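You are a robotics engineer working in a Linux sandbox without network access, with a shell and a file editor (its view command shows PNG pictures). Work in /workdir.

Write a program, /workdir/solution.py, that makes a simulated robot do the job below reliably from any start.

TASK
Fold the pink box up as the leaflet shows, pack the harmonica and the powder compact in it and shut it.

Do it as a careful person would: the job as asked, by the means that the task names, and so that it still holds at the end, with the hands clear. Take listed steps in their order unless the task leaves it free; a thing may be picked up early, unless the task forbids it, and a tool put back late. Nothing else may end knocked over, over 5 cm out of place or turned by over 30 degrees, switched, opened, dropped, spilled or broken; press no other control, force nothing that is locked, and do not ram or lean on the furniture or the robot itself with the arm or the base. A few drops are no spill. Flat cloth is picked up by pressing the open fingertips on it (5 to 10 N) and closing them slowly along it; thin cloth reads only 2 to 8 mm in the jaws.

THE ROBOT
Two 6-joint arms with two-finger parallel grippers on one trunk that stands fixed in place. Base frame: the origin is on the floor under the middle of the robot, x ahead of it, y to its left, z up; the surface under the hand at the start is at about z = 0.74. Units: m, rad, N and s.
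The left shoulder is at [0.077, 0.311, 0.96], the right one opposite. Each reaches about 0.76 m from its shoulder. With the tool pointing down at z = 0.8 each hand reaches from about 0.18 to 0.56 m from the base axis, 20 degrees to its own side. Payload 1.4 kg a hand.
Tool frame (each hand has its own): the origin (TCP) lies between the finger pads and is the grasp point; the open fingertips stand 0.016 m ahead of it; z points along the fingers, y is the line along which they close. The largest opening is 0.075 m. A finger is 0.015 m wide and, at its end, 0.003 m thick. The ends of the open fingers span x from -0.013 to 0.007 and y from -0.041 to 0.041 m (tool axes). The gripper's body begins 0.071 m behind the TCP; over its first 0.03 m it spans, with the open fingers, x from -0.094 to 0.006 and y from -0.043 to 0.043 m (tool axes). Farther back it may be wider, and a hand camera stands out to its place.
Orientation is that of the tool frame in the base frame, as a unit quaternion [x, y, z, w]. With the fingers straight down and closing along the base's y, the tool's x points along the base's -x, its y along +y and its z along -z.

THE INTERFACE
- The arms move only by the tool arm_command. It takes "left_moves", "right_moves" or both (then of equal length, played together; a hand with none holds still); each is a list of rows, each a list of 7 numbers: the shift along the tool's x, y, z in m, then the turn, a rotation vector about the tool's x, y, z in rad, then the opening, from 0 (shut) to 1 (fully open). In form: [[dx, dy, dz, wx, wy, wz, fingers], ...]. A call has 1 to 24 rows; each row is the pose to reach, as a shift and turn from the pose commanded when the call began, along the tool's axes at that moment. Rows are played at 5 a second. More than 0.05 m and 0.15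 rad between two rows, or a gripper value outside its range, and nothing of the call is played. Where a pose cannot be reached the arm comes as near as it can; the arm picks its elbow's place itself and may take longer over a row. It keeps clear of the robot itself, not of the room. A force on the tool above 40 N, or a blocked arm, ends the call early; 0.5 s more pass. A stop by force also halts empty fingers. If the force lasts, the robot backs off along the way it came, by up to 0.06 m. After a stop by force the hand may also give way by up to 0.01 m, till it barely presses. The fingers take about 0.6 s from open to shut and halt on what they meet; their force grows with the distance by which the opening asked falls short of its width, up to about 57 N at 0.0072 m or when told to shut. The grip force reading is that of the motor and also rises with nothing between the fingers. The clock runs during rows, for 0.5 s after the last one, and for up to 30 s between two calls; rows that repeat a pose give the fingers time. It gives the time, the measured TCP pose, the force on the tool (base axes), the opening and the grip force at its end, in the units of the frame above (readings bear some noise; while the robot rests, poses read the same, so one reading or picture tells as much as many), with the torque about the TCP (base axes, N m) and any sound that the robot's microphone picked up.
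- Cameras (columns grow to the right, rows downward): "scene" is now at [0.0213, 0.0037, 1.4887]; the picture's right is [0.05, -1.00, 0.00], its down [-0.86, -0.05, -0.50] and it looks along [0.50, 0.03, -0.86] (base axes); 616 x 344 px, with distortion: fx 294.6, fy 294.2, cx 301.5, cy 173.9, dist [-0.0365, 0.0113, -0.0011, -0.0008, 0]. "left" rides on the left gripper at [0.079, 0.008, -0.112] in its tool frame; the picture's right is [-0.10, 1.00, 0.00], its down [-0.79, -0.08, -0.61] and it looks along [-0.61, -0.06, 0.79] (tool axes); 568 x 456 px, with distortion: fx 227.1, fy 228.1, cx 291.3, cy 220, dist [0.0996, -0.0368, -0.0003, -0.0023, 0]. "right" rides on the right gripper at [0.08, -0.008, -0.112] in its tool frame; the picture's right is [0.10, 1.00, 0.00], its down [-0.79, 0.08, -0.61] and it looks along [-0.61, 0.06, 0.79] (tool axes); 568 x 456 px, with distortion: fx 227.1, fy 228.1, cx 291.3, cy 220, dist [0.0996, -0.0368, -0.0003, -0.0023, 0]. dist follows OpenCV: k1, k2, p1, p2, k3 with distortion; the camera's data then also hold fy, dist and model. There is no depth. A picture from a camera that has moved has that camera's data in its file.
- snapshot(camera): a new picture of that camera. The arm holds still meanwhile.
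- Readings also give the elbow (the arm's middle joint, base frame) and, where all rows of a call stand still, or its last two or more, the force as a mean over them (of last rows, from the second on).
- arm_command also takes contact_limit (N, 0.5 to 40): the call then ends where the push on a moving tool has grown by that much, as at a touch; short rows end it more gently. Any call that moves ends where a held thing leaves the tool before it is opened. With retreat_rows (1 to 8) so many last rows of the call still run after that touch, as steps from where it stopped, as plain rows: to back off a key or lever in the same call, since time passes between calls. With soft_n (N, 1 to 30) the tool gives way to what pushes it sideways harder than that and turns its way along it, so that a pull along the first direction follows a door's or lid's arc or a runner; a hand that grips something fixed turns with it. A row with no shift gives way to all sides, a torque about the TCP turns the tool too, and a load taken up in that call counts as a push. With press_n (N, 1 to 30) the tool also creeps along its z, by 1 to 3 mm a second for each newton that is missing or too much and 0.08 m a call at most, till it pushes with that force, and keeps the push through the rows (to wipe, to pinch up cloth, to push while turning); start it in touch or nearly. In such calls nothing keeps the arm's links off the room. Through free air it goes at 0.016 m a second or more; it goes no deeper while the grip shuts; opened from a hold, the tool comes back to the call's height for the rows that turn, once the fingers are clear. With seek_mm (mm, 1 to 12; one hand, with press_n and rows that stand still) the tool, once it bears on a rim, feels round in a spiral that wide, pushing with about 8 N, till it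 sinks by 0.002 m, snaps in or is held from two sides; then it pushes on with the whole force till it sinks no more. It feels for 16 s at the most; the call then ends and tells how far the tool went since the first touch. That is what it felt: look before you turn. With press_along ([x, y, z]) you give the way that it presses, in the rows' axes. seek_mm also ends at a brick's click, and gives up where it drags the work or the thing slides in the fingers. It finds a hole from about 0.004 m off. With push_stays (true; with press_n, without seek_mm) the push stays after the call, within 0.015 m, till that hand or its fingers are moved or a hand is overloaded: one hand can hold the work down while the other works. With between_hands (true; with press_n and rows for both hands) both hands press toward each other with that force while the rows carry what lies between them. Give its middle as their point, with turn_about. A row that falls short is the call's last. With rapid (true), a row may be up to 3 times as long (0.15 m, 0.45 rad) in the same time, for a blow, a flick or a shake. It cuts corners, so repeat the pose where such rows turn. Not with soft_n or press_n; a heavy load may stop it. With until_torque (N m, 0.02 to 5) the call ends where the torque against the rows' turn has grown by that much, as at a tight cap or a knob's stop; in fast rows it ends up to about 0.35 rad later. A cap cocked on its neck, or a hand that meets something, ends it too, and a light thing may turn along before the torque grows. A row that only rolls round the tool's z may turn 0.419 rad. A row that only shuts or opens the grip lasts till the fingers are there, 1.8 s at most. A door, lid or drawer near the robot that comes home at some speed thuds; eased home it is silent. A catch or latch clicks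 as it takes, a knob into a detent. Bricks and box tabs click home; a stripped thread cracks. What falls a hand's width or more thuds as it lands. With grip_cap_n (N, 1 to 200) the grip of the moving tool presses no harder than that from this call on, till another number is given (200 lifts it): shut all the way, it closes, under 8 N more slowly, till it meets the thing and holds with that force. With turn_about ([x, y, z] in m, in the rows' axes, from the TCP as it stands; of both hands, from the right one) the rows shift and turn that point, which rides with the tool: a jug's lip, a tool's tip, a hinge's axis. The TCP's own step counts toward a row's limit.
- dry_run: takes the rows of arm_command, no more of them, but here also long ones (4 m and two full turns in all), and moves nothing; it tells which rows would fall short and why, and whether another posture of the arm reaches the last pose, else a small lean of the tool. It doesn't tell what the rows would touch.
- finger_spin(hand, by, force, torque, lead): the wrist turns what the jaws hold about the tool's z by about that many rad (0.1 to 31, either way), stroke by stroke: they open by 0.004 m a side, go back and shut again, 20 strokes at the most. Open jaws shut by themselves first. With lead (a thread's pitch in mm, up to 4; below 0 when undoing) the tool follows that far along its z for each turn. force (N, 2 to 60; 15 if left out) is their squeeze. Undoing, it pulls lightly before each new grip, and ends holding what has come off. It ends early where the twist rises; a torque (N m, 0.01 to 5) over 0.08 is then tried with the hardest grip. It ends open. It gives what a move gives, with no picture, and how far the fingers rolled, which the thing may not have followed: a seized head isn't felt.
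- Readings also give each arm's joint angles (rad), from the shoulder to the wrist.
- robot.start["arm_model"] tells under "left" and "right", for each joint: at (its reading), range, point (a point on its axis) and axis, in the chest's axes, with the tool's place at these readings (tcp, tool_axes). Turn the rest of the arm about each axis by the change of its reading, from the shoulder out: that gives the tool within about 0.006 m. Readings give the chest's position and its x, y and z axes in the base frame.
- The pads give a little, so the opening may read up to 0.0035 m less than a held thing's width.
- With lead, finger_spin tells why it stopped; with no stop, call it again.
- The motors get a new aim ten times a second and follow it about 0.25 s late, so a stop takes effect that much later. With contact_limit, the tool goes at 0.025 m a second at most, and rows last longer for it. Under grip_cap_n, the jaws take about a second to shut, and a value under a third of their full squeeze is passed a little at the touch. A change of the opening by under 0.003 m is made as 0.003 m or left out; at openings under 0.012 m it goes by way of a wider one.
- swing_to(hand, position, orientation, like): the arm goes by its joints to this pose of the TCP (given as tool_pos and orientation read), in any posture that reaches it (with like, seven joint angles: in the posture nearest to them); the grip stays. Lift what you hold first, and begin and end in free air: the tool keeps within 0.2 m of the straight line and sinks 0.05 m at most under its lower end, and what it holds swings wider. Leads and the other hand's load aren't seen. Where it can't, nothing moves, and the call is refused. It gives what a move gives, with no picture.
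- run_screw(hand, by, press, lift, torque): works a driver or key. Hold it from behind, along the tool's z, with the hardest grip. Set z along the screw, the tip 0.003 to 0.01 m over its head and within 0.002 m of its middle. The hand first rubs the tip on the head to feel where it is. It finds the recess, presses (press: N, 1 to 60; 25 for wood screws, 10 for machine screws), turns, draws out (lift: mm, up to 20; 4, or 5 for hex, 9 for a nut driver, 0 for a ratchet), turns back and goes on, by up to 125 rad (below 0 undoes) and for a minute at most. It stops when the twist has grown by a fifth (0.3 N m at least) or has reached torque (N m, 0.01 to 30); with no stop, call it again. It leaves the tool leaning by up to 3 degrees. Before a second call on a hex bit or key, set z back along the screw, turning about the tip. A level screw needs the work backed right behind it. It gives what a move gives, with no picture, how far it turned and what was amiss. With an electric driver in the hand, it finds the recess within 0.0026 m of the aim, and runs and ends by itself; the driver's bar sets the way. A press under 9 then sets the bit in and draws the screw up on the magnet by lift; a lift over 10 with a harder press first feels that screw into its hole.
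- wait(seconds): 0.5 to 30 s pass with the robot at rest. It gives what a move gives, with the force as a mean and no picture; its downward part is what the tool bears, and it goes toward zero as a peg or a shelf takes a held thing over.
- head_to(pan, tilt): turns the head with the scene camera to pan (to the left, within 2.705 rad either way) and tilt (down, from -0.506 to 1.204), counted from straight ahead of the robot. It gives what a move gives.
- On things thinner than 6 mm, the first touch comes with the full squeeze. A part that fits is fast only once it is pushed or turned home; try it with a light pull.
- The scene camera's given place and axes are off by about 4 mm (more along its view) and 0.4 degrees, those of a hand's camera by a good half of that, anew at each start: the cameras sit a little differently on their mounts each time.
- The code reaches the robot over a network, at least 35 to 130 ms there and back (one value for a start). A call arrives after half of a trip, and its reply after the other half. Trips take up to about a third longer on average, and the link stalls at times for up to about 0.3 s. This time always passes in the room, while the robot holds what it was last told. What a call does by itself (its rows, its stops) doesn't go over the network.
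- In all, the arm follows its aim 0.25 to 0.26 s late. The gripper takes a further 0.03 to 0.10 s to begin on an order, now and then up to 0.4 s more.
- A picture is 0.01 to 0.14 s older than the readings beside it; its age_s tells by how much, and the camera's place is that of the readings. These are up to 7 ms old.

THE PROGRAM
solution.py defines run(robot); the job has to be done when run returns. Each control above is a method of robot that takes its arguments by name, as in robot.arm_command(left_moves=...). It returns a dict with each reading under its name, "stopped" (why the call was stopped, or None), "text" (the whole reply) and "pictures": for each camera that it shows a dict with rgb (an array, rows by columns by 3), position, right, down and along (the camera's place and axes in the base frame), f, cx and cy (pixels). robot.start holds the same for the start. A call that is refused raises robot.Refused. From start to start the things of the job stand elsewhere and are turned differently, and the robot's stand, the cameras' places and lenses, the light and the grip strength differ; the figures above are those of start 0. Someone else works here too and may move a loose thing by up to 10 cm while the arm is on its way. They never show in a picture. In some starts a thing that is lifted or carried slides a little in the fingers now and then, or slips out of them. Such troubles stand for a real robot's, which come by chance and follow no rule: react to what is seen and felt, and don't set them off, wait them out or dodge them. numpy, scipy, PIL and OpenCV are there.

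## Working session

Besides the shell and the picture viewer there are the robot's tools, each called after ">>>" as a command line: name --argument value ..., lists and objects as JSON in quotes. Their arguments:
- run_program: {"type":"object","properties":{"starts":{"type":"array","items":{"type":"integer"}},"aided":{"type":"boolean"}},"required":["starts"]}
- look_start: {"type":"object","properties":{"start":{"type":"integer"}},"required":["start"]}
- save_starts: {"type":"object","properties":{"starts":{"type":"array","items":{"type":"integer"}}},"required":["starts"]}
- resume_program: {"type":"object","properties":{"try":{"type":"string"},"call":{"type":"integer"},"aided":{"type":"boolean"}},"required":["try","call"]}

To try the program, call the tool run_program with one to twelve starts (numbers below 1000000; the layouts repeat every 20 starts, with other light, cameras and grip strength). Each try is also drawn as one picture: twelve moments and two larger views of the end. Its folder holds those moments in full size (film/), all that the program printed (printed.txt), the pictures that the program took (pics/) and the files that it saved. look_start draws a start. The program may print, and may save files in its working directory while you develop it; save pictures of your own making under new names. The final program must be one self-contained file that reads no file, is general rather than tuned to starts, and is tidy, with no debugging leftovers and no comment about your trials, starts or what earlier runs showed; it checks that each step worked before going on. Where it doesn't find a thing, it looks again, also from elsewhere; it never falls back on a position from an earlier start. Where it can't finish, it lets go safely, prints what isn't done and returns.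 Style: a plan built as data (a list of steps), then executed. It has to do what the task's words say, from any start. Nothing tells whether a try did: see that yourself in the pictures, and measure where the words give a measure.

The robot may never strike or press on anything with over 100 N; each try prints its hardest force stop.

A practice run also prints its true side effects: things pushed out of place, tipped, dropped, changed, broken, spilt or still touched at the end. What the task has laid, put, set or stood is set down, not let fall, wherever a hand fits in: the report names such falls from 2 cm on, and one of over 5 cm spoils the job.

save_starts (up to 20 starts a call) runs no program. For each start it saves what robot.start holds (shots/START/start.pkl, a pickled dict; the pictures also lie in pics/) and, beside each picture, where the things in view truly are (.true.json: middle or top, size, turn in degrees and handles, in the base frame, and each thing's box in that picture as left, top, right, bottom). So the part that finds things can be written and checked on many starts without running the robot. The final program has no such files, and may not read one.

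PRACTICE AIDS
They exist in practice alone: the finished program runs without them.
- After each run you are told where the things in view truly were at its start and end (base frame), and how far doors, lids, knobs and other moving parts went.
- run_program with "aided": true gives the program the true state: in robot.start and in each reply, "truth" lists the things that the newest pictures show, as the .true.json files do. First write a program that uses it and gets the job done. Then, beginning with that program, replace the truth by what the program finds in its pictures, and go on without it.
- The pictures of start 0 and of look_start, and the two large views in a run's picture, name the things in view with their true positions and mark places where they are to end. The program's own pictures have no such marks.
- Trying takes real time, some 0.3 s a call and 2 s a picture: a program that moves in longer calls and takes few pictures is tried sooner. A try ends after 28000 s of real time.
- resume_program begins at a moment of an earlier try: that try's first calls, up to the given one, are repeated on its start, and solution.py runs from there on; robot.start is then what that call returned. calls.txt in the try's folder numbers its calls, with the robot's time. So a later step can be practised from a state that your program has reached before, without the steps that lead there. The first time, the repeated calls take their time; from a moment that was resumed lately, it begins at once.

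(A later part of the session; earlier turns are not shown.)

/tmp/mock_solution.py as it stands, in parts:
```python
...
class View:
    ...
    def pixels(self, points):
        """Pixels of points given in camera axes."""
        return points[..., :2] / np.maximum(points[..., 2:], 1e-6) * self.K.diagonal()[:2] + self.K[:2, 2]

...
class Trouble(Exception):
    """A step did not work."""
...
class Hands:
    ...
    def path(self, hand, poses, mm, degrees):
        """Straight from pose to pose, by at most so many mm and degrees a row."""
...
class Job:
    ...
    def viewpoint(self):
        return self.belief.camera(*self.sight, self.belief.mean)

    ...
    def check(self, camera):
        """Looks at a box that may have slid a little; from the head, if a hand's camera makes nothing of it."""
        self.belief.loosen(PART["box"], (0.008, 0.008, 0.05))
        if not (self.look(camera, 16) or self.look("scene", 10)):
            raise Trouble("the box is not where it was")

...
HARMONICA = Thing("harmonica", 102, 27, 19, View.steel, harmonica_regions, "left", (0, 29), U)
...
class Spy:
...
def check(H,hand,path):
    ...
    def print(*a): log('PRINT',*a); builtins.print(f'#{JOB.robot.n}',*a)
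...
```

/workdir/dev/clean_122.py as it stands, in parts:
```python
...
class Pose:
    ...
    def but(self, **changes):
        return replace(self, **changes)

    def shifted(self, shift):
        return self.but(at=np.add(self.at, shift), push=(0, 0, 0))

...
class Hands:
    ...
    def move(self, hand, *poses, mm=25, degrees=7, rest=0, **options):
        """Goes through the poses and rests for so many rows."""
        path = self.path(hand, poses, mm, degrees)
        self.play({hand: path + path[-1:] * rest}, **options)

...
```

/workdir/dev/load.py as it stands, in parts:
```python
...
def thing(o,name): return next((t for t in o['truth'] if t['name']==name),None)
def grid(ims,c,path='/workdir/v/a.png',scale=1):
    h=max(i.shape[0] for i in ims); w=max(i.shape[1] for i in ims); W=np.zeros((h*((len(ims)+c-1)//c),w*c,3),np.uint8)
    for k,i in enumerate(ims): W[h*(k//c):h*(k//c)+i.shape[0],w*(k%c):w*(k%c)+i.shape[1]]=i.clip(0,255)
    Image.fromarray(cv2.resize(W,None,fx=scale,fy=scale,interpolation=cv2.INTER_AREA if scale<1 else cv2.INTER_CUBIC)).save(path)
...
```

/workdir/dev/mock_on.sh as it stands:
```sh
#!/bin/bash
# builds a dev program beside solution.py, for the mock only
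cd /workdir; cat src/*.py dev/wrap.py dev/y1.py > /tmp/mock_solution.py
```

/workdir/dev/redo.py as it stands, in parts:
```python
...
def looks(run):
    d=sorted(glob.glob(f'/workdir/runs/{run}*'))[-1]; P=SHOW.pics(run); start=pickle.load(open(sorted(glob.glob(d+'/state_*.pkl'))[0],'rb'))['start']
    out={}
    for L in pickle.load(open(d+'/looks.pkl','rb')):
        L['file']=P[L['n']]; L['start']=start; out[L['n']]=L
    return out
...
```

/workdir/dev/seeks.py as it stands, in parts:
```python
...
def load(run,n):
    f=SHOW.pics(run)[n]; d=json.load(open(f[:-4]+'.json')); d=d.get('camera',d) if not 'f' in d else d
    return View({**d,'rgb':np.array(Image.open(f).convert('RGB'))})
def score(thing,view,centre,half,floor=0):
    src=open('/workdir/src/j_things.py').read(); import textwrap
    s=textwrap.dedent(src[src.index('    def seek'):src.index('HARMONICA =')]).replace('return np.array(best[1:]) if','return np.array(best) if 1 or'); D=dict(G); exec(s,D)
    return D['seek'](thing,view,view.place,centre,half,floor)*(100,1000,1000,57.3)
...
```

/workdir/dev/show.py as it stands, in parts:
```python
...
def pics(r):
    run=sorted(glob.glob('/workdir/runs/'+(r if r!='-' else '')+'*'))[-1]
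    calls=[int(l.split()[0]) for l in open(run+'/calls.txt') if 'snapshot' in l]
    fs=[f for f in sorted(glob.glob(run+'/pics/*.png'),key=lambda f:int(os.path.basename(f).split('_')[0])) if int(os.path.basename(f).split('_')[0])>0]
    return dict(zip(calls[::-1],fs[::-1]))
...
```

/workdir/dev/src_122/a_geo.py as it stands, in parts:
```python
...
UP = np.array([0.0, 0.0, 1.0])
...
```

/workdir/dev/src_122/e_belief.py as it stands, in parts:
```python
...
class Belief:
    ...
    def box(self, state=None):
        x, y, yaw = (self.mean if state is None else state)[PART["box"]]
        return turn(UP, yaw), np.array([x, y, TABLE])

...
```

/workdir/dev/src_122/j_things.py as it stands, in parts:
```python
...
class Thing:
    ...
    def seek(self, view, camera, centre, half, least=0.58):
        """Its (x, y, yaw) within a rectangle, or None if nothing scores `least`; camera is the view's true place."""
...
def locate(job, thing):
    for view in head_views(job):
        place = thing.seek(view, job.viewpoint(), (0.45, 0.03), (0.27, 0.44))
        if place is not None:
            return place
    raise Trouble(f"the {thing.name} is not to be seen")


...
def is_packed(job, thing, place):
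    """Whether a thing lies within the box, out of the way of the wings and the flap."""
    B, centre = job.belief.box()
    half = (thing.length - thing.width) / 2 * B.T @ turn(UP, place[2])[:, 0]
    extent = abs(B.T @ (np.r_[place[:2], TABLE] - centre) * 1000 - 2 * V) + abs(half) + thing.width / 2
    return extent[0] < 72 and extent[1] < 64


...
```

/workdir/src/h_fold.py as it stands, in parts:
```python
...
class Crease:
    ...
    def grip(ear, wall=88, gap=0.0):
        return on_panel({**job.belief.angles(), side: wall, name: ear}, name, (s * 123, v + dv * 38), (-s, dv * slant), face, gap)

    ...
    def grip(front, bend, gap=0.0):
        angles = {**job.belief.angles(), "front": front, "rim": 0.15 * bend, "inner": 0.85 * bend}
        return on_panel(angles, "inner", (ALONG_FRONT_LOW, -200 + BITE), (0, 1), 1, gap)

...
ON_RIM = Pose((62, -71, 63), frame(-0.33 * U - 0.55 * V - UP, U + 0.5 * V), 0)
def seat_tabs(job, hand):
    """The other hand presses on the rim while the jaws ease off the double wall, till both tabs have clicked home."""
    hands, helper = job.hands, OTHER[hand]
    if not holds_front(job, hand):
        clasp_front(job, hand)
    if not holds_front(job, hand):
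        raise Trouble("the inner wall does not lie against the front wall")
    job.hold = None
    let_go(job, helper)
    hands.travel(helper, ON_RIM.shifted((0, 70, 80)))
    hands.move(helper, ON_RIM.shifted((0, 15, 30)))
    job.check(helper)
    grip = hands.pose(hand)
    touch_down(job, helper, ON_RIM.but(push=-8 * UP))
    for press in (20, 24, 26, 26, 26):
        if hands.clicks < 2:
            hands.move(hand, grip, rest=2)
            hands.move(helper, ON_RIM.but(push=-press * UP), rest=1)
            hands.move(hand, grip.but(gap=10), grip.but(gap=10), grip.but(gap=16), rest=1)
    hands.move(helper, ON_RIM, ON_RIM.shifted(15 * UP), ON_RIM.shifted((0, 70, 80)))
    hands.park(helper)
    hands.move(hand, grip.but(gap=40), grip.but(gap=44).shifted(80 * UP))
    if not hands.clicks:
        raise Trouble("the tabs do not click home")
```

```bash
cd /workdir; python - <<'E'
p='src/h_fold.py'; s=open(p).read()
old=s[s.index("        if hands.clicks < 2:\n"):s.index("    hands.move(helper, ON_RIM, ON_RIM.shifted(15")]
new='''        hands.move(hand, grip, rest=2)
        hands.move(helper, ON_RIM.but(push=-press * UP), rest=1)
        hands.move(hand, grip.but(gap=10), grip.but(gap=10), grip.but(gap=16), rest=1)
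        if hands.clicks >= 2:
            break
'''
s=s.replace(old,new); open(p,'w').write(s)
E
cat src/j_things.py; head -5 src/a_geo.py; head -12 dev/clean_122.py
```

```text
# ---------------------------------------------------------------- the things to pack

FINE_CELL = 0.0015


def harmonica_regions(along, across):
    along, off = abs(along), abs(across)
    top, ends = (along < 43) & (off < 10), (along > 50) & (along < 68) & (off < 12)
    around = (along < 68) & (off < 32) & ((along > 50) | (off > 15))
    return 1.0 * top - ends, [around & (across > 0), around & (across < 0)]


def compact_regions(along, across):
    radius = np.hypot(along, across)
    return (radius > 16) & (radius < 24), [(radius > 29) & (radius < 46)]


def mean_over(image, region):
    """The mean of an image over a region, for each place of the region within it. Negative cells count against it."""
    return cv2.matchTemplate(image, (region / (region > 0).sum()).astype(np.float32), cv2.TM_CCORR).clip(0)


@dataclass(frozen=True)
class Thing:
    """A thing to pack: its size (mm), how it looks, the hand that takes it, and its berth and heading in the box.

    `mark` maps its top's colour in a view; `regions` gives where that colour is, and the sides that show the ground."""
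    name: str
    length: float
    width: float
    height: float
    mark: object
    regions: object
    hand: str
    berth: tuple
    heading: np.ndarray

    @property
    def round(self):
        return self.length == self.width

    def seek(self, view, camera, centre, half, least=0.58):
        """Its (x, y, yaw) within a rectangle, or None if nothing scores `least`; camera is the view's true place."""
        points = level_grid(centre, np.add(half, 0.072), FINE_CELL, self.height / 1000)
        marks = view.from_above(self.mark(view), camera, points)
        ground = view.from_above(abs(view.card_or_wood), camera, points) * (1 - marks)
        x, y = np.mgrid[-47:48, -47:48] * FINE_CELL * 1000

        def match(yaw):
            along, across = np.cos(yaw) * x + np.sin(yaw) * y, np.cos(yaw) * y - np.sin(yaw) * x
            top, sides = self.regions(along, across)
            free = np.min([mean_over(ground, side) for side in sides], 0)
            scores = gaussian_filter(np.sqrt(mean_over(marks, top)) * free, 1.0)
            i, j = np.unravel_index(scores.argmax(), scores.shape)
            return scores[i, j], *points[i + 47, j + 47, :2], yaw

        best = match(0.0)
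        for turns in () if self.round else (np.arange(0.15, np.pi, 0.15), np.arange(-0.12, 0.13, 0.03)):
            best = max(best, *map(match, best[3] + turns))
        return np.array(best[1:]) if best[0] > least else None


HARMONICA = Thing("harmonica", 102, 27, 19, View.steel, harmonica_regions, "left", (0, 29), U)
COMPACT = Thing("powder compact", 56, 56, 17, View.enamel, compact_regions, "right", (0, -25), V)
THINGS = (HARMONICA, COMPACT)
# How high over the ground the fingertips hold a thing (mm), and how hard (N).
GRIP_HEIGHT, GRIP_FORCE = 4.5, 24
# The height (mm) that large things on the table are taken to have.
CLUTTER_HEIGHT = 80


def locate(job, thing):
    for view in head_views(job):
        place = thing.seek(view, job.viewpoint(), (0.45, 0.03), (0.27, 0.44))
        if place is not None:
            return place
    raise Trouble(f"the {thing.name} is not to be seen")


def map_cells(points):
    """Row and column, in the map of the table, of points in the base frame."""
    return (points[..., :2] - MAP_POINTS[0, 0, :2]) / MAP_CELL


def clutter_map(job):
    """The cells in which the last picture shows something else than table or card."""
    view = job.sight[1]
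    other = view.from_above(view.card_or_wood == 0, job.viewpoint()) > 0.5
    return cv2.morphologyEx(other.astype(np.uint8), cv2.MORPH_OPEN, np.ones((4, 4)))


def card_edges(job):
    """Points on the edges of the box as it is folded now, in box axes."""
    poses = panel_poses(job.belief.angles()).values()
    R, t = (np.array([pose[i] for pose in poses])[EDGE_PANEL] for i in (0, 1))
    return np.einsum("nij,nj->ni", R, EDGE_POINT) + t


def height_map(job):
    """How high (mm) a hand had better stay over each cell, for the box and the large things in the last picture."""
    large = cv2.morphologyEx(clutter_map(job), cv2.MORPH_OPEN, np.ones((17, 17)))
    heights, edges, (B, centre) = large * float(CLUTTER_HEIGHT), card_edges(job), job.belief.box()
    cells = np.clip(np.round(map_cells(centre + edges @ B.T / 1000)), 0, np.subtract(heights.shape, 1))
    np.maximum.at(heights, tuple(cells.astype(int).T), edges[:, 2])
    return 8 + grey_dilation(heights, structure=-12 * np.maximum(np.hypot(*np.mgrid[-6:7, -6:7]) - 1, 0))


def hand_outline(gap):
    """Points on the underside of the fingers, of the gripper's body and of the camera, in tool axes."""
    fingers = [(x, side * (gap / 2 + FINGER + 0.36 * (TIP - z) * (x > 0)), z) for side in (-1, 1)
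               for z, back in ((0, -20), (-15, -35), (-30, -55), (-36, -75), (-42, -94)) for x in (6, back)]
    body = [(x, y, -55) for x in (6, -44, -94) for y in (-43, 0, 43)]
    return np.array(fingers + body + [(x, y, -100) for x in (62, 100) for y in (-21, 21)])


@dataclass(frozen=True)
class Grasp:
    """A way to hold a thing that lies at (x, y, yaw): the fingers lean by `pitch` to the heading, by `roll` to its left."""
    thing: Thing
    place: np.ndarray
    heading: np.ndarray
    pitch: float
    roll: float = 0

    def axes(self, heading):
        return turn(heading, np.radians(self.roll)) @ frame(leaning(heading, self.pitch), np.cross(UP, heading))

    def pose(self, job, spare=0.0):
        """The jaws about the thing, so many mm wider than it."""
        along = turn(UP, self.place[2])[:, 0]
        axes = self.axes(self.heading if self.thing.round else along * np.sign(along @ self.heading))
        gap = min(self.thing.width + spare, WIDE)
        height = GRIP_HEIGHT + gap / 2 * abs(axes[2, 1])
        return job.on_table(np.r_[self.place[:2], TABLE + height / 1000], axes, gap=gap, point=(-2, 0, TIP))

    def crowding(self, job, heights):
        """How deep (mm) the hand dips into a map of heights, with a little more for its lean."""
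        pose, (B, centre) = self.pose(job, 32), job.belief.box()
        points = pose.at + (hand_outline(pose.gap) - pose.point) @ pose.axes.T
        dips = map_coordinates(heights, map_cells(centre + points @ B.T / 1000).T, order=1) - points[:, 2]
        return max(dips.max(), 0) + 0.05 * self.pitch + 0.2 * abs(self.roll)


def best_grasp(job, thing, place, heights, pitches=(8, 16, 24)):
    """The grasp that the arm reaches and that keeps the hand off what stands around."""
    yaws = np.radians(range(0, 360, 20)) if thing.round else place[2] + np.array([0, np.pi])
    grasps = [Grasp(thing, place, turn(UP, yaw)[:, 0], pitch, roll) for yaw in yaws for pitch in pitches
              for roll in ((0,) if thing.round else range(-21, 22, 7))]
    costs, best, least = [grasp.crowding(job, heights) for grasp in grasps], None, np.inf
    for i in np.argsort(costs):
        if costs[i] < least:
            pose = grasps[i].pose(job)
            cost = costs[i] + 3 * job.hands.strain(thing.hand, pose) + job.hands.strain(thing.hand, pose.shifted(130 * UP)) / 3
            best, least = (grasps[i], cost) if cost < least else (best, least)
    return best


def holds(job, thing):
    return abs(job.hands.gap(thing.hand) - thing.width) < 10


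def check_held(job, thing):
    if not holds(job, thing):
        raise Trouble(f"the {thing.name} is not in the jaws")


def look_closely(job, grasp):
    """Where a hand that hovers over a grasp sees the thing: plainly and anywhere near, or partly hidden and in place."""
    thing = grasp.thing
    view, camera = job.snap(thing.hand), job.viewpoint()
    place = thing.seek(view, camera, grasp.place[:2], (0.11, 0.11))
    return thing.seek(view, camera, grasp.place[:2], (0.025, 0.025), 0.4) if place is None else place


def take(job, thing, place, heights):
    """Looks at a thing from close by, till it is right under the hand, and grips it."""
    hands, hand, grasp = job.hands, thing.hand, best_grasp(job, thing, place, heights)
    for _ in range(4):
        above = hands.raised(hand, grasp.pose(job, 50), 125)
        hands.travel(hand, above)
        hands.move(hand, hands.raised(hand, grasp.pose(job, 50), 65), mm=14, rest=2)
        place = look_closely(job, grasp)
        if place is None:
            raise Trouble(f"the {thing.name} is not where it was")
        if np.linalg.norm(place[:2] - grasp.place[:2]) < 0.02 and abs(np.sin(place[2] - grasp.place[2])) < 0.3:
            break
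        hands.move(hand, above)
        grasp = best_grasp(job, thing, place, heights)
    else:
        raise Trouble(f"the {thing.name} does not stay put")
    grasp = replace(grasp, place=place)
    around, grip = grasp.pose(job, 32), grasp.pose(job).but(gap=0)
    hands.move(hand, around.shifted(24 * UP), mm=14)
    hands.learn_trim(hand)
    hands.move(hand, around, mm=6)
    hands.move(hand, grip.but(gap=thing.width + 4), grip, rest=3, grip_cap_n=GRIP_FORCE)
    check_held(job, thing)
    job.taken = job.unsettled = grasp


def carry(job, pose):
    """Lifts what was taken clear of the box and the clutter, and brings it over a pose."""
    hands, thing = job.hands, job.taken.thing
    here, height = hands.pose(thing.hand, pose.point).but(gap=0), 30 + max(card_edges(job)[:, 2].max(), CLUTTER_HEIGHT)
    hands.move(thing.hand, *[hands.raised(thing.hand, here, share * (height - here.at[2])) for share in (0.2, 1)], mm=14)
    check_held(job, thing)
    hands.travel(thing.hand, hands.raised(thing.hand, pose.but(gap=0), height))
    check_held(job, thing)


def set_down(job, pose):
    """Lowers what was taken till it lies, lets go of it and takes the hand up."""
    hands, thing, pose = job.hands, job.taken.thing, pose.but(gap=0)
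    hand, free = thing.hand, pose.but(gap=thing.width + 14)
    hands.move(hand, pose.shifted(16 * UP), mm=14)
    hands.learn_trim(hand)
    check_held(job, thing)
    hands.move(hand, pose.but(push=-1.5 * UP), mm=4, rest=1)
    hands.move(hand, free.but(gap=thing.width), free, rest=2, grip_cap_n=200)
    job.taken = job.unsettled = None
    hands.move(hand, free.shifted(30 * UP), hands.raised(hand, free, 110), mm=14)


def put_back(job):
    """Lays a thing that is still in the jaws where it was taken."""
    if job.taken and holds(job, job.taken.thing):
        carry(job, job.taken.pose(job))
        set_down(job, job.taken.pose(job))
    job.taken = None


def is_packed(job, thing, place):
    """Whether a thing lies within the box, out of the way of the wings and the flap."""
    B, centre = job.belief.box()
    half = (thing.length - thing.width) / 2 * B.T @ turn(UP, place[2])[:, 0]
    extent = abs(B.T @ (np.r_[place[:2], TABLE] - centre) * 1000 - 2 * V) + abs(half) + thing.width / 2
    return extent[0] < 72 and extent[1] < 64


def pack(job, thing):
    """Lays a thing in its berth. One that has slipped into the box is taken up again and set down."""
    place, slipped, job.unsettled = locate(job, thing), job.unsettled, None
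    if is_packed(job, thing, place) and not slipped:
        return
    job.check("scene")
    take(job, thing, place, height_map(job))
    berth = Pose((*thing.berth, CARD + GRIP_HEIGHT), replace(job.taken, roll=0).axes(thing.heading), 0, (-2, 0, TIP))
    carry(job, berth)
    job.hands.move(thing.hand, berth.shifted(88 * UP))
    job.check(thing.hand)
    set_down(job, berth)
    job.hands.park(thing.hand)
    job.check("scene")
    if not is_packed(job, thing, locate(job, thing)):
        raise Trouble(f"the {thing.name} does not lie in the box")


# ---------------------------------------------------------------- room to work

def clearance(taken):
    """The distance in mm from each cell of a map to the nearest taken one."""
    return cv2.distanceTransform((taken == 0).astype(np.uint8), cv2.DIST_L2, 5) * MAP_CELL * 1000


def middle_of_table(job):
    """The y halfway between whatever stands to the left and to the right of the box."""
    x, y = MAP_POINTS[:, 0, 0], MAP_POINTS[0, :, 1]
    blocked = median_filter(clutter_map(job)[(x > 0.48) & (x < 0.62)].mean(0), 25) > 0.55
    centre = job.belief.mean[1]
    return (y[blocked & (y > centre)].min(initial=0.5) + y[blocked & (y < centre)].max(initial=-0.5)) / 2


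def swept_map(job, goal):
    """The cells that the box covers at a goal, and those that it crosses on its way there."""
    start, covers = job.belief.mean[PART["box"]], []
    for share in np.linspace(0, 1, 9):
        x, y, yaw = start + share * np.r_[goal[:2] - start[:2], way_to(job, goal)[1]]
        covers.append(np.zeros(MAP_POINTS.shape[:2], np.uint8))
        for name, (R, t) in panel_poses(job.belief.angles()).items():
            corners = (np.pad(PANELS[name][3][0], ((0, 0), (0, 1))) @ R.T + t) @ turn(UP, yaw).T / 1000 + (x, y, 0)
            cv2.fillConvexPoly(covers[-1], np.round(map_cells(corners)[:, ::-1]).astype(np.int32), 1)
    return covers[-1] | (np.max(covers, 0) & (clearance(covers[0]) > 6))


def free_spot(job, thing, place, goal):
    """Where to put a thing that is in the way of the box's move to a goal; None if it may stay."""
    def room(distances, spots):
        half = (thing.length - thing.width) / 2000 * np.stack([np.cos(spots[:, 2]), np.sin(spots[:, 2])], 1)
        return np.min([map_coordinates(distances, map_cells(spots[:, :2] + k * half).T, order=1)
                       for k in (-1, 0, 1)], 0) - thing.width / 2

    from_box = clearance(swept_map(job, goal))
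    if room(from_box, place[None])[0] > 18:
        return None
    clutter = clutter_map(job) & (np.linalg.norm(MAP_POINTS[..., :2] - place[:2], axis=2) > thing.length / 2000 + 0.02)
    spots = np.array([(*point[:2], yaw) for point in level_grid(place[:2], (0.16, 0.16), 0.008).reshape(-1, 3)
                      for yaw in np.radians([0, 45, 90, 135])])
    reach = np.linalg.norm(spots[:, :2] - job.belief.arms[thing.hand].points[0][:2], axis=1)
    lack = np.maximum(28 - room(from_box, spots), 0) + 0.6 * np.maximum(45 - room(clearance(clutter), spots), 0)
    cost = lack + 400 * np.maximum(reach - 0.55, 0) + 50 * np.linalg.norm(spots[:, :2] - place[:2], axis=1)
    return spots[np.argmin(cost + 1000 * (spots[:, 0] < 0.45))]


def make_room(job, place, drift):
    """Chooses the box's next work place and sets aside what is in its way.

    The place is (x, y, yaw in degrees), and drifts so much for each m that the table's middle lies to the left."""
    next(head_views(job))
    goal = (place + np.clip(middle_of_table(job), -0.07, 0.14) * np.array(drift)) * (1, 1, np.pi / 180)
    for thing in THINGS:
        for _ in range(3):
            place = locate(job, thing)
            spot = free_spot(job, thing, place, goal)
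            if spot is None:
                break
            heights = height_map(job)
            take(job, thing, place, heights)
            pose = best_grasp(job, thing, spot, heights, [job.taken.pitch]).pose(job)
            carry(job, pose)
            set_down(job, pose)
    job.work_place = goal
import re
from contextlib import suppress
from dataclasses import dataclass, replace
from functools import cached_property

import re
from contextlib import suppress
from dataclasses import dataclass, replace
from functools import cached_property

import cv2
import numpy as np
from scipy.ndimage import gaussian_filter, grey_dilation, map_coordinates, median_filter
from scipy.optimize import lsq_linear
from scipy.spatial.transform import Rotation

TABLE = 0.74
```

```bash
cd /workdir; cat dev/seeks.py; cat dev/load.py; sed -n '/def steel/,/def enamel/p' src/c_view.py; ls runs/126_start706/pics | tail -22
```

```text
"""seeks.py run call thing : offline seek with nominal camera"""
from redo import *
import json
def load(run,n):
    f=SHOW.pics(run)[n]; d=json.load(open(f[:-4]+'.json')); d=d.get('camera',d) if not 'f' in d else d
    return View({**d,'rgb':np.array(Image.open(f).convert('RGB'))})
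def score(thing,view,centre,half,floor=0):
    src=open('/workdir/src/j_things.py').read(); import textwrap
    s=textwrap.dedent(src[src.index('    def seek'):src.index('HARMONICA =')]).replace('return np.array(best[1:]) if','return np.array(best) if 1 or'); D=dict(G); exec(s,D)
    return D['seek'](thing,view,view.place,centre,half,floor)*(100,1000,1000,57.3)
if __name__=='__main__':
    for run,n,c in(('081_start2',382,(.38,.05)),('081_start2',367,(.52,.28)),('081_start2',238,(.49,.26)),('081_start2',379,(.45,.03)),('081_start2',364,(.45,.03))):
        v=load(run,n); print(run,n,score(HARMONICA,v,c,(.11,.11) if v.width<600 else (.27,.44)))
    v=load('081_start2',382); Image.fromarray(np.hstack([v.rgb.clip(0,255),np.dstack([v.steel()*255,(v.card_or_wood>0)*255,(v.card_or_wood<0)*155])]).astype(np.uint8)).save('/workdir/v/a.png')
import sys,glob,pickle,json,time,os
for f in sorted(glob.glob('/workdir/src/*.py')): exec(compile(open(f).read(),f,'exec'))
from PIL import Image
np.set_printoptions(precision=4, suppress=True, linewidth=200,legacy='1.25')
def start(n):
    s=pickle.load(open(f'/workdir/shots/{n}/start.pkl','rb')); s['truth']=json.load(open(f'/workdir/shots/{n}/pics/000_scene.true.json'))['things']; return s
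def thing(o,name): return next((t for t in o['truth'] if t['name']==name),None)
def grid(ims,c,path='/workdir/v/a.png',scale=1):
    h=max(i.shape[0] for i in ims); w=max(i.shape[1] for i in ims); W=np.zeros((h*((len(ims)+c-1)//c),w*c,3),np.uint8)
    for k,i in enumerate(ims): W[h*(k//c):h*(k//c)+i.shape[0],w*(k%c):w*(k%c)+i.shape[1]]=i.clip(0,255)
    Image.fromarray(cv2.resize(W,None,fx=scale,fy=scale,interpolation=cv2.INTER_AREA if scale<1 else cv2.INTER_CUBIC)).save(path)
def overlay(V,poses,ang,agree):
    im=V.rgb.clip(0,255).astype(np.uint8).copy(); R,t=(np.array([p[i] for p in poses.values()])[EDGE_PANEL[agree]] for i in (0,1))
    cov=V.draw_box(poses,ang)[0]; im[cv2.Canny((cov*255).astype(np.uint8),50,150)>0]=(0,0,255)
    for x,y in V.pixels(np.einsum('nij,nj->ni',R,EDGE_POINT[agree])+t): cv2.circle(im,(int(round(x)),int(round(y))),1,(0,255,0),-1)
    return im
TRUE={'side+':'right side','side-':'left side','front ear+':'right front ear','front ear-':'left front ear','back ear+':'right back ear','back ear-':'left back ear','front':'front wall','rim':'wall top','inner':'inner wall','back':'back wall','lid':'lid','flap':'lid flap','wing+':'right lid wing','wing-':'left lid wing'}
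def looks(run):
    d=glob.glob(f'/workdir/runs/{run}*')[0]; S=pickle.load(open(sorted(glob.glob(d+'/state_*.pkl'))[0],'rb'))
    L={l['n']:l for l in pickle.load(open(d+'/looks.pkl','rb'))}
    for l in L.values(): l['true']={n:t['now'] for t in l['truth'] for n,tn in TRUE.items() if t['name']=='pink box '+tn}
    return Belief(S['start']),L
    def steel(self):
        """How much each pixel looks like bare metal, from 0 to 1."""
        pale = np.clip(-self.beyond_wood(self.yellow) / 0.06 - 0.3, 0, 1)
        return pale * (self.redness < 0.035) * np.where(self.bright > 55, 1, 0.6) * (self.teal < 0.03) * self.inside

    def enamel(self):
694_scene.json
694_scene.png
696_scene.json
696_scene.png
698_scene.json
698_scene.png
700_scene.json
700_scene.png
702_scene.json
702_scene.png
704_scene.json
704_scene.png
706_scene.json
706_scene.png
708_scene.json
708_scene.png
710_scene.json
710_scene.png
727_scene.json
727_scene.png
728_scene.json
728_scene.png
```

```bash
cd /workdir/dev; cat > /tmp/t6.py <<'E'
import sys; sys.path.insert(0,'/workdir/dev')
from seeks import *
run='126_start706'; P=SHOW.pics(run); ims=[]
for n in sorted(P):
    if 577<=n<=640 and 'scene' in P[n]:
        v=load(run,n); print(n,score(HARMONICA,v,(.37,-.076),(.02,.02)), score(HARMONICA,v,(.45,.03),(.27,.44)))
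        if n in (597,598,615): 
            x,y=v.pixels((np.array([[.37,-.09,.76]])-v.place[1])@v.place[0] if False else np.zeros((1,3))+[0,0,1])[0]
            ims.append(cv2.resize(v.rgb[110:230,270:420],None,fx=3,fy=3,interpolation=cv2.INTER_CUBIC))
grid(ims,3)
E
OMP_NUM_THREADS=1 python /tmp/t6.py
```

```text
580 [  0.  390.5 -70.5  77.4] [ 70.3 550.5 143.5  89.4]
581 [  0.  387.5 -58.5 106.6] [ 71.2 550.5 143.5  94.5]
597 [ 53.2 374.  -73.5   0. ] [ 53.3 373.5 -74.    0. ]
598 [ 54.5 374.  -73.5   0. ] [ 54.6 373.5 -74.    0. ]
600 [ 54.  374.  -73.5   0. ] [ 54.1 373.5 -72.5   0. ]
602 [ 52.1 371.  -75.    0. ] [ 52.2 372.  -75.5   0. ]
606 [ 48.6 374.  -73.5   0. ] [ 48.7 373.5 -74.    0. ]
607 [ 51.3 374.  -72.    0. ] [ 51.5 373.5 -72.5   0. ]
609 [ 50.4 374.  -72.    0. ] [ 50.3 373.5 -72.5   0. ]
611 [ 54.2 372.5 -75.    0. ] [ 54.2 372.  -75.5   0. ]
615 [ 54.6 374.  -73.5   0. ] [ 54.8 373.5 -74.    0. ]
616 [ 58.5 374.  -73.5   0. ] [ 58.5 373.5 -74.    0. ]
617 [ 56.4 374.  -73.5   0. ] [ 56.4 373.5 -74.    0. ]
618 [ 56.2 374.  -73.5   0. ] [ 56.2 375.  -74.    0. ]
634 [ 53.6 374.  -72.    0. ] [ 53.7 373.5 -71.   -6.9]
635 [ 58.9 372.5 -72.   -6.9] [ 58.9 373.5 -72.5  -6.9]Traceback (most recent call last):
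  File "/tmp/t6.py", line 10, in <module>
    grid(ims,3)
    ^^^^
NameError: name 'grid' is not defined
```

View /workdir/v/a.png

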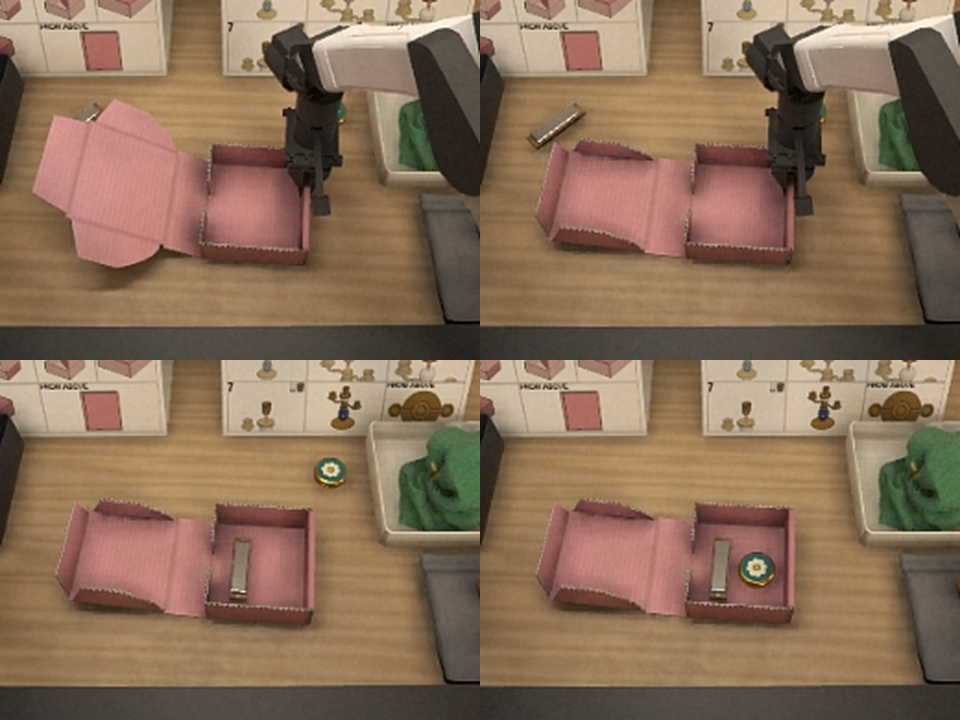

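```bash
cd /workdir/dev; cat > /tmp/t6.py <<'E'
import sys; sys.path.insert(0,'/workdir/dev')
from seeks import *
import pickle,glob
run=sys.argv[1]; P=SHOW.pics(run); L=pickle.load(open(glob.glob(f'/workdir/runs/{run}*/looks.pkl')[0],'rb')); out=[]
for l in L:
    if l['camera']=='scene' and l['n'] in P:
        v=load(run,l['n']); c=l['mean'][:2]
        out.append(f"{l['n']}:"+'/'.join(f"{score(t,v,c,(.05,.05))[0]:.0f}" for t in (HARMONICA,G['COMPACT'])))
print(run,' '.join(out))
E
nproc; for s in 700 702 703 705 706 707 709 711 715 716 717 718; do echo 127_start$s; done | OMP_NUM_THREADS=1 xargs -P 4 -n 1 python /tmp/t6.py
```

```text
2
127_start700 4:0/0 18:0/0 32:0/0 38:0/0 48:0/0 230:22/0 251:20/0 281:20/0 378:21/0 383:25/0 399:93/12 402:93/12 418:92/87 446:24/0
127_start703 4:0/0 18:0/0 32:0/0 38:0/0 50:0/0 53:0/0 61:0/0 263:11/0 293:10/0 343:14/0 371:13/0 418:9/0 423:17/0 439:96/4 442:96/5 458:90/84 486:17/0
127_start705 4:0/0 18:0/0 32:0/0 52:0/0 64:0/0 285:14/0 315:15/0 411:21/0 416:20/0 432:92/10 435:92/8 451:90/88 479:19/0
127_start702 4:0/0 18:0/0 32:0/0 38:0/0 47:0/0 260:18/0 290:18/0 393:26/0 398:17/0 414:93/12 417:93/11 433:92/87 461:16/0
127_start707 4:0/0 18:0/0 32:0/0 38:0/0 50:0/0 248:43/0 278:44/0 374:47/1 379:17/0 395:92/5 398:93/6 414:89/86 442:16/0
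127_start711 4:0/0 18:0/0 32:0/0 38:0/0 50:0/0 266:23/0 296:19/0 398:18/0 403:20/0 419:91/9 422:91/10 438:87/84 466:20/0
127_start706 4:0/0 18:0/0 32:0/0 66:0/0 78:0/0 81:0/0 89:0/0 302:13/0 332:16/0 430:20/0 435:17/0 451:93/9 454:92/8 470:90/84 498:18/0
127_start709 4:0/0 18:0/0 32:0/0 38:0/0 52:0/0 107:11/0 119:12/0 270:20/0 300:16/0 350:20/0 397:16/0 402:17/0 418:90/4 421:88/4 436:88/4 438:88/4 452:89/4 454:89/5 470:86/86 498:19/0
127_start716 4:0/0 18:0/0 32:0/0 38:0/0 51:0/0 255:33/0 285:34/1 396:40/4 401:23/0 417:92/5 420:92/4 436:91/88 464:26/0
127_start715 4:0/0 18:0/0 32:0/0 50:0/0 70:0/0 80:0/0 314:24/11 344:21/16 446:20/7 451:12/0 467:92/9 470:90/8 486:89/77 514:16/0
127_start717 4:0/0 18:0/0 32:0/0 38:0/0 48:0/0 87:0/0 283:19/1 313:16/1 453:15/2 458:18/0 474:94/19 477:95/19 493:92/86 521:20/0
127_start718 4:0/0 18:0/0 32:0/0 38:0/0 53:0/0 243:14/0 305:9/0 335:11/0 432:14/0 437:15/0 453:92/0 456:92/0 472:88/88 500:17/0
```

```bash
cd /workdir; python - <<'E'
p='src/j_things.py'; s=open(p).read()
old='''    job.check("scene")
    if not is_packed(job, thing, locate(job, thing)):
        raise Trouble(f"the {thing.name} does not lie in the box")
'''
new='''    job.check("scene")
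    B, centre = job.belief.box()
    in_berth = thing.seek(job.sight[1], job.viewpoint(), (centre + B @ berth.at / 1000)[:2], (0.015, 0.015), 0.45)
    if not is_packed(job, thing, locate(job, thing) if in_berth is None else in_berth):
        raise Trouble(f"the {thing.name} does not lie in the box")
'''
assert old in s; open(p,'w').write(s.replace(old,new))
E
cd dev; cat > /tmp/t6.py <<'E'
import sys; sys.path.insert(0,'/workdir/dev')
from seeks import *
import pickle,glob
run=sys.argv[1]; P=SHOW.pics(run); L=pickle.load(open(glob.glob(f'/workdir/runs/{run}*/looks.pkl')[0],'rb')); out=[]
for l in [l for l in L if l['camera']=='scene' and l['n'] in P][-7:]:
        v=load(run,l['n']); c=l['mean'][:2]; B=G['turn'](G['UP'],l['mean'][2])[:2,:2]
        out.append(f"{l['n']}:"+'/'.join(f"{score(t,v,c+B@t.berth/1000,(.015,.015))[0]:.0f}" for t in (HARMONICA,G['COMPACT'])))
print(run,' '.join(out))
E
(for s in 700 702 703 705 706 707 709 711 715 716 717 718; do echo 127_start$s; done; echo 126_start706) | OMP_NUM_THREADS=1 xargs -P 2 -n 1 python /tmp/t6.py; sed -n '/^def level_grid/,/^$/p' ../src/*.py; sed -n '/def box(self/,/^$/p' ../src/e_belief.py
```

```text
127_start702 290:0/0 393:0/0 398:0/0 414:93/0 417:93/0 433:92/87 461:0/0
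127_start700 281:0/0 378:0/0 383:0/0 399:93/0 402:93/0 418:92/87 446:0/0
127_start703 371:0/0 418:0/0 423:0/0 439:96/0 442:96/0 458:90/84 486:0/0
127_start705 315:0/0 411:0/0 416:0/0 432:92/0 435:92/0 451:90/88 479:0/0
127_start706 332:0/0 430:0/0 435:0/0 451:93/0 454:92/0 470:90/84 498:4/0
127_start707 278:0/0 374:0/0 379:0/0 395:92/0 398:92/0 414:90/86 442:0/0
127_start709 421:88/0 436:89/0 438:89/0 452:90/0 454:89/0 470:85/86 498:0/0
127_start711 296:0/0 398:0/0 403:0/0 419:91/0 422:91/0 438:87/84 466:0/0
127_start715 344:0/0 446:0/0 451:0/0 467:92/0 470:90/0 486:89/77 514:0/0
127_start716 285:0/0 396:0/0 401:0/0 417:90/0 420:90/0 436:87/88 464:0/0
127_start717 313:0/0 453:0/0 458:0/0 474:94/0 477:95/0 493:92/87 521:0/0
127_start718 335:0/0 432:0/0 437:0/0 453:92/0 456:91/0 472:88/89 500:0/0
126_start706 581:0/0 597:53/0 606:49/0 615:55/0 618:56/0 634:54/86 679:0/0
def level_grid(centre, half, cell, height=0.0):
    """Points of a level rectangle, so high above the table; rows run along x, columns along y."""
    x, y = np.meshgrid(*[np.arange(c - h, c + h, cell) for c, h in zip(centre, half)], indexing="ij")
    return np.dstack([x, y, np.full(x.shape, TABLE + height)])

    def box(self, state=None):
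        x, y, yaw = (self.mean if state is None else state)[PART["box"]]
        return turn(UP, yaw), np.array([x, y, TABLE])
```

```bash
cd /workdir; sed -i 's/(0.015, 0.015), 0.45)/(0.015, 0.015), 0.4)/' src/j_things.py; cat src/*.py > solution.py; cp solution.py dev/clean_128.py; python -c "import ast;ast.parse(open('solution.py').read())"; python -m pyflakes solution.py 2>&1 | head; cat dev/mc.sh; dev/mock_on.sh; cat dev/mc.py | head -30; wc solution.py; diff dev/clean_122.py solution.py | grep -c '^[<>]'
```

```text
python3.13: No module named pyflakes
#!/bin/bash
# dev/mc.sh steps keys runprefix [v]
cd /workdir/dev; export OMP_NUM_THREADS=1; R=($(cd ../runs; ls -d $3*)); h=$((${#R[@]}/2))
python3 mc.py $1 $2 ${R[@]:0:$h} $4 > /tmp/a1.txt 2>&1 & python3 mc.py $1 $2 ${R[@]:$h} $4 > /tmp/a2.txt 2>&1; wait; cat /tmp/a1.txt /tmp/a2.txt
"""python3 dev/mc.py steps keys run... : read-space clearances with the flaws and box poses of real runs"""
from feas import *
import glob,re
G['MAXCALLS']=1e9
def mc(run,steps,keys):
    d=sorted(glob.glob(f'/workdir/runs/{run}*'))[-1]; n=int(d.split('start')[1])%20; out=[]
    S={}
    for f in glob.glob(d+'/state_*.pkl'): s=pickle.load(open(f,'rb')); S[s['i']]=s
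    for i in steps:
        if i not in S: continue
        s=S[i]; M=Mock(n,G); M.start=s['start']; M.start.setdefault('truth',[]); M.o.update(s['H']['reading']); job=G['JOB']=G['Job'](G['Spy'](M)); G['OFFSET'][:2]=OFF[n]
        job.belief.mean,job.belief.cov=s['mean'],s['cov']; job.hands.__dict__.update({k:v for k,v in s['H'].items() if k!='clicks'}); job.__dict__.update(s['job']); job.hold=G[s['hold']] if s.get('hold') else None
        if HOOK: HOOK(job,i)
        G['WORST'].clear()
        try: G['carry_out'](job,G['PLAN'][i])
        except G['Trouble'] as e: pass
        out.append(f'{i}:'+' '.join(f"{k[0]}{G['WORST'].get(k)}"+(' ['+G['WHY'].get(k,'')+']' if VERB else '') for k in keys))
    print(run,' | '.join(out),flush=True)
HOOK=None
if __name__=='__main__':
    for run in [a for a in sys.argv[3:] if a!='v']: mc(run,list(map(int,sys.argv[1].split(','))),sys.argv[2].split(','))
 1879 11296 90153 solution.py
93
```

```bash
cd /workdir; python - <<'E'
import ast,re,collections,builtins
s=open('solution.py').read(); t=ast.parse(s)
defs=[]
for n in ast.walk(t):
    if isinstance(n,(ast.FunctionDef,ast.ClassDef)): defs.append(n.name)
    if isinstance(n,ast.Name) and isinstance(n.ctx,ast.Store): defs.append(n.id)
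    if isinstance(n,ast.alias): defs.append(n.asname or n.name)
    if isinstance(n,ast.arg): defs.append(n.arg)
c=collections.Counter(re.findall(r'\w+',s))
print('once:',[d for d in set(defs) if c[d]<2])
print('undefined:',{n.id for n in ast.walk(t) if isinstance(n,ast.Name) and n.id not in defs and not hasattr(builtins,n.id)})
print(max(map(len,s.split('\n'))))
E
grep -n "#" solution.py | cut -c1-150
```

```text
once: []
undefined: {'trouble'}
136
19:# ---------------------------------------------------------------- geometry
49:# ---------------------------------------------------------------- the box
50:# Box axes, in mm: u across the box, v from the front wall to the lid, w up.
90:# Dark gaps in the flat card, each with the creases that must lie flat for it to show.
127:# ---------------------------------------------------------------- pictures
309:# ---------------------------------------------------------------- the arms
368:# ---------------------------------------------------------------- what the robot believes
509:# ---------------------------------------------------------------- moving the hands
513:# A hand that is commanded farther ahead of its place than this (m) is taken for blocked.
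515:# How far a hand may fall short of a pose, in mm; a degree counts as 1.7 mm.
517:# An elbow that is straighter than this (rad) has to swing far and fast for a small move of the hand.
746:# ---------------------------------------------------------------- looking
749:# Poses from which a left hand looks at the flat blank: its shift from the blank's middle (m),
750:# its lean away from the arm's foot and to its left, and its roll (degrees).
857:# ---------------------------------------------------------------- folding
966:# The push (N) that pins the card while the jaws close, which drags at the hand and adds to its load.
1005:# How a bent panel is pressed down: its angle, the hand's tilt, the jaws' gap and the push.
1160:# Where the front wall is worked, across the box; nearer to the robot while the gripper's body is low over the table.
1196:# The inner wall is pushed close to its crease, so that the narrow rim bends first.
1274:# ---------------------------------------------------------------- the lid
1449:# ---------------------------------------------------------------- the things to pack
1514:# How high over the ground the fingertips hold a thing (mm), and how hard (N).
1516:# The height (mm) that large things on the table are taken to have.
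1708:# ---------------------------------------------------------------- room to work
1774:# ---------------------------------------------------------------- the plan
```

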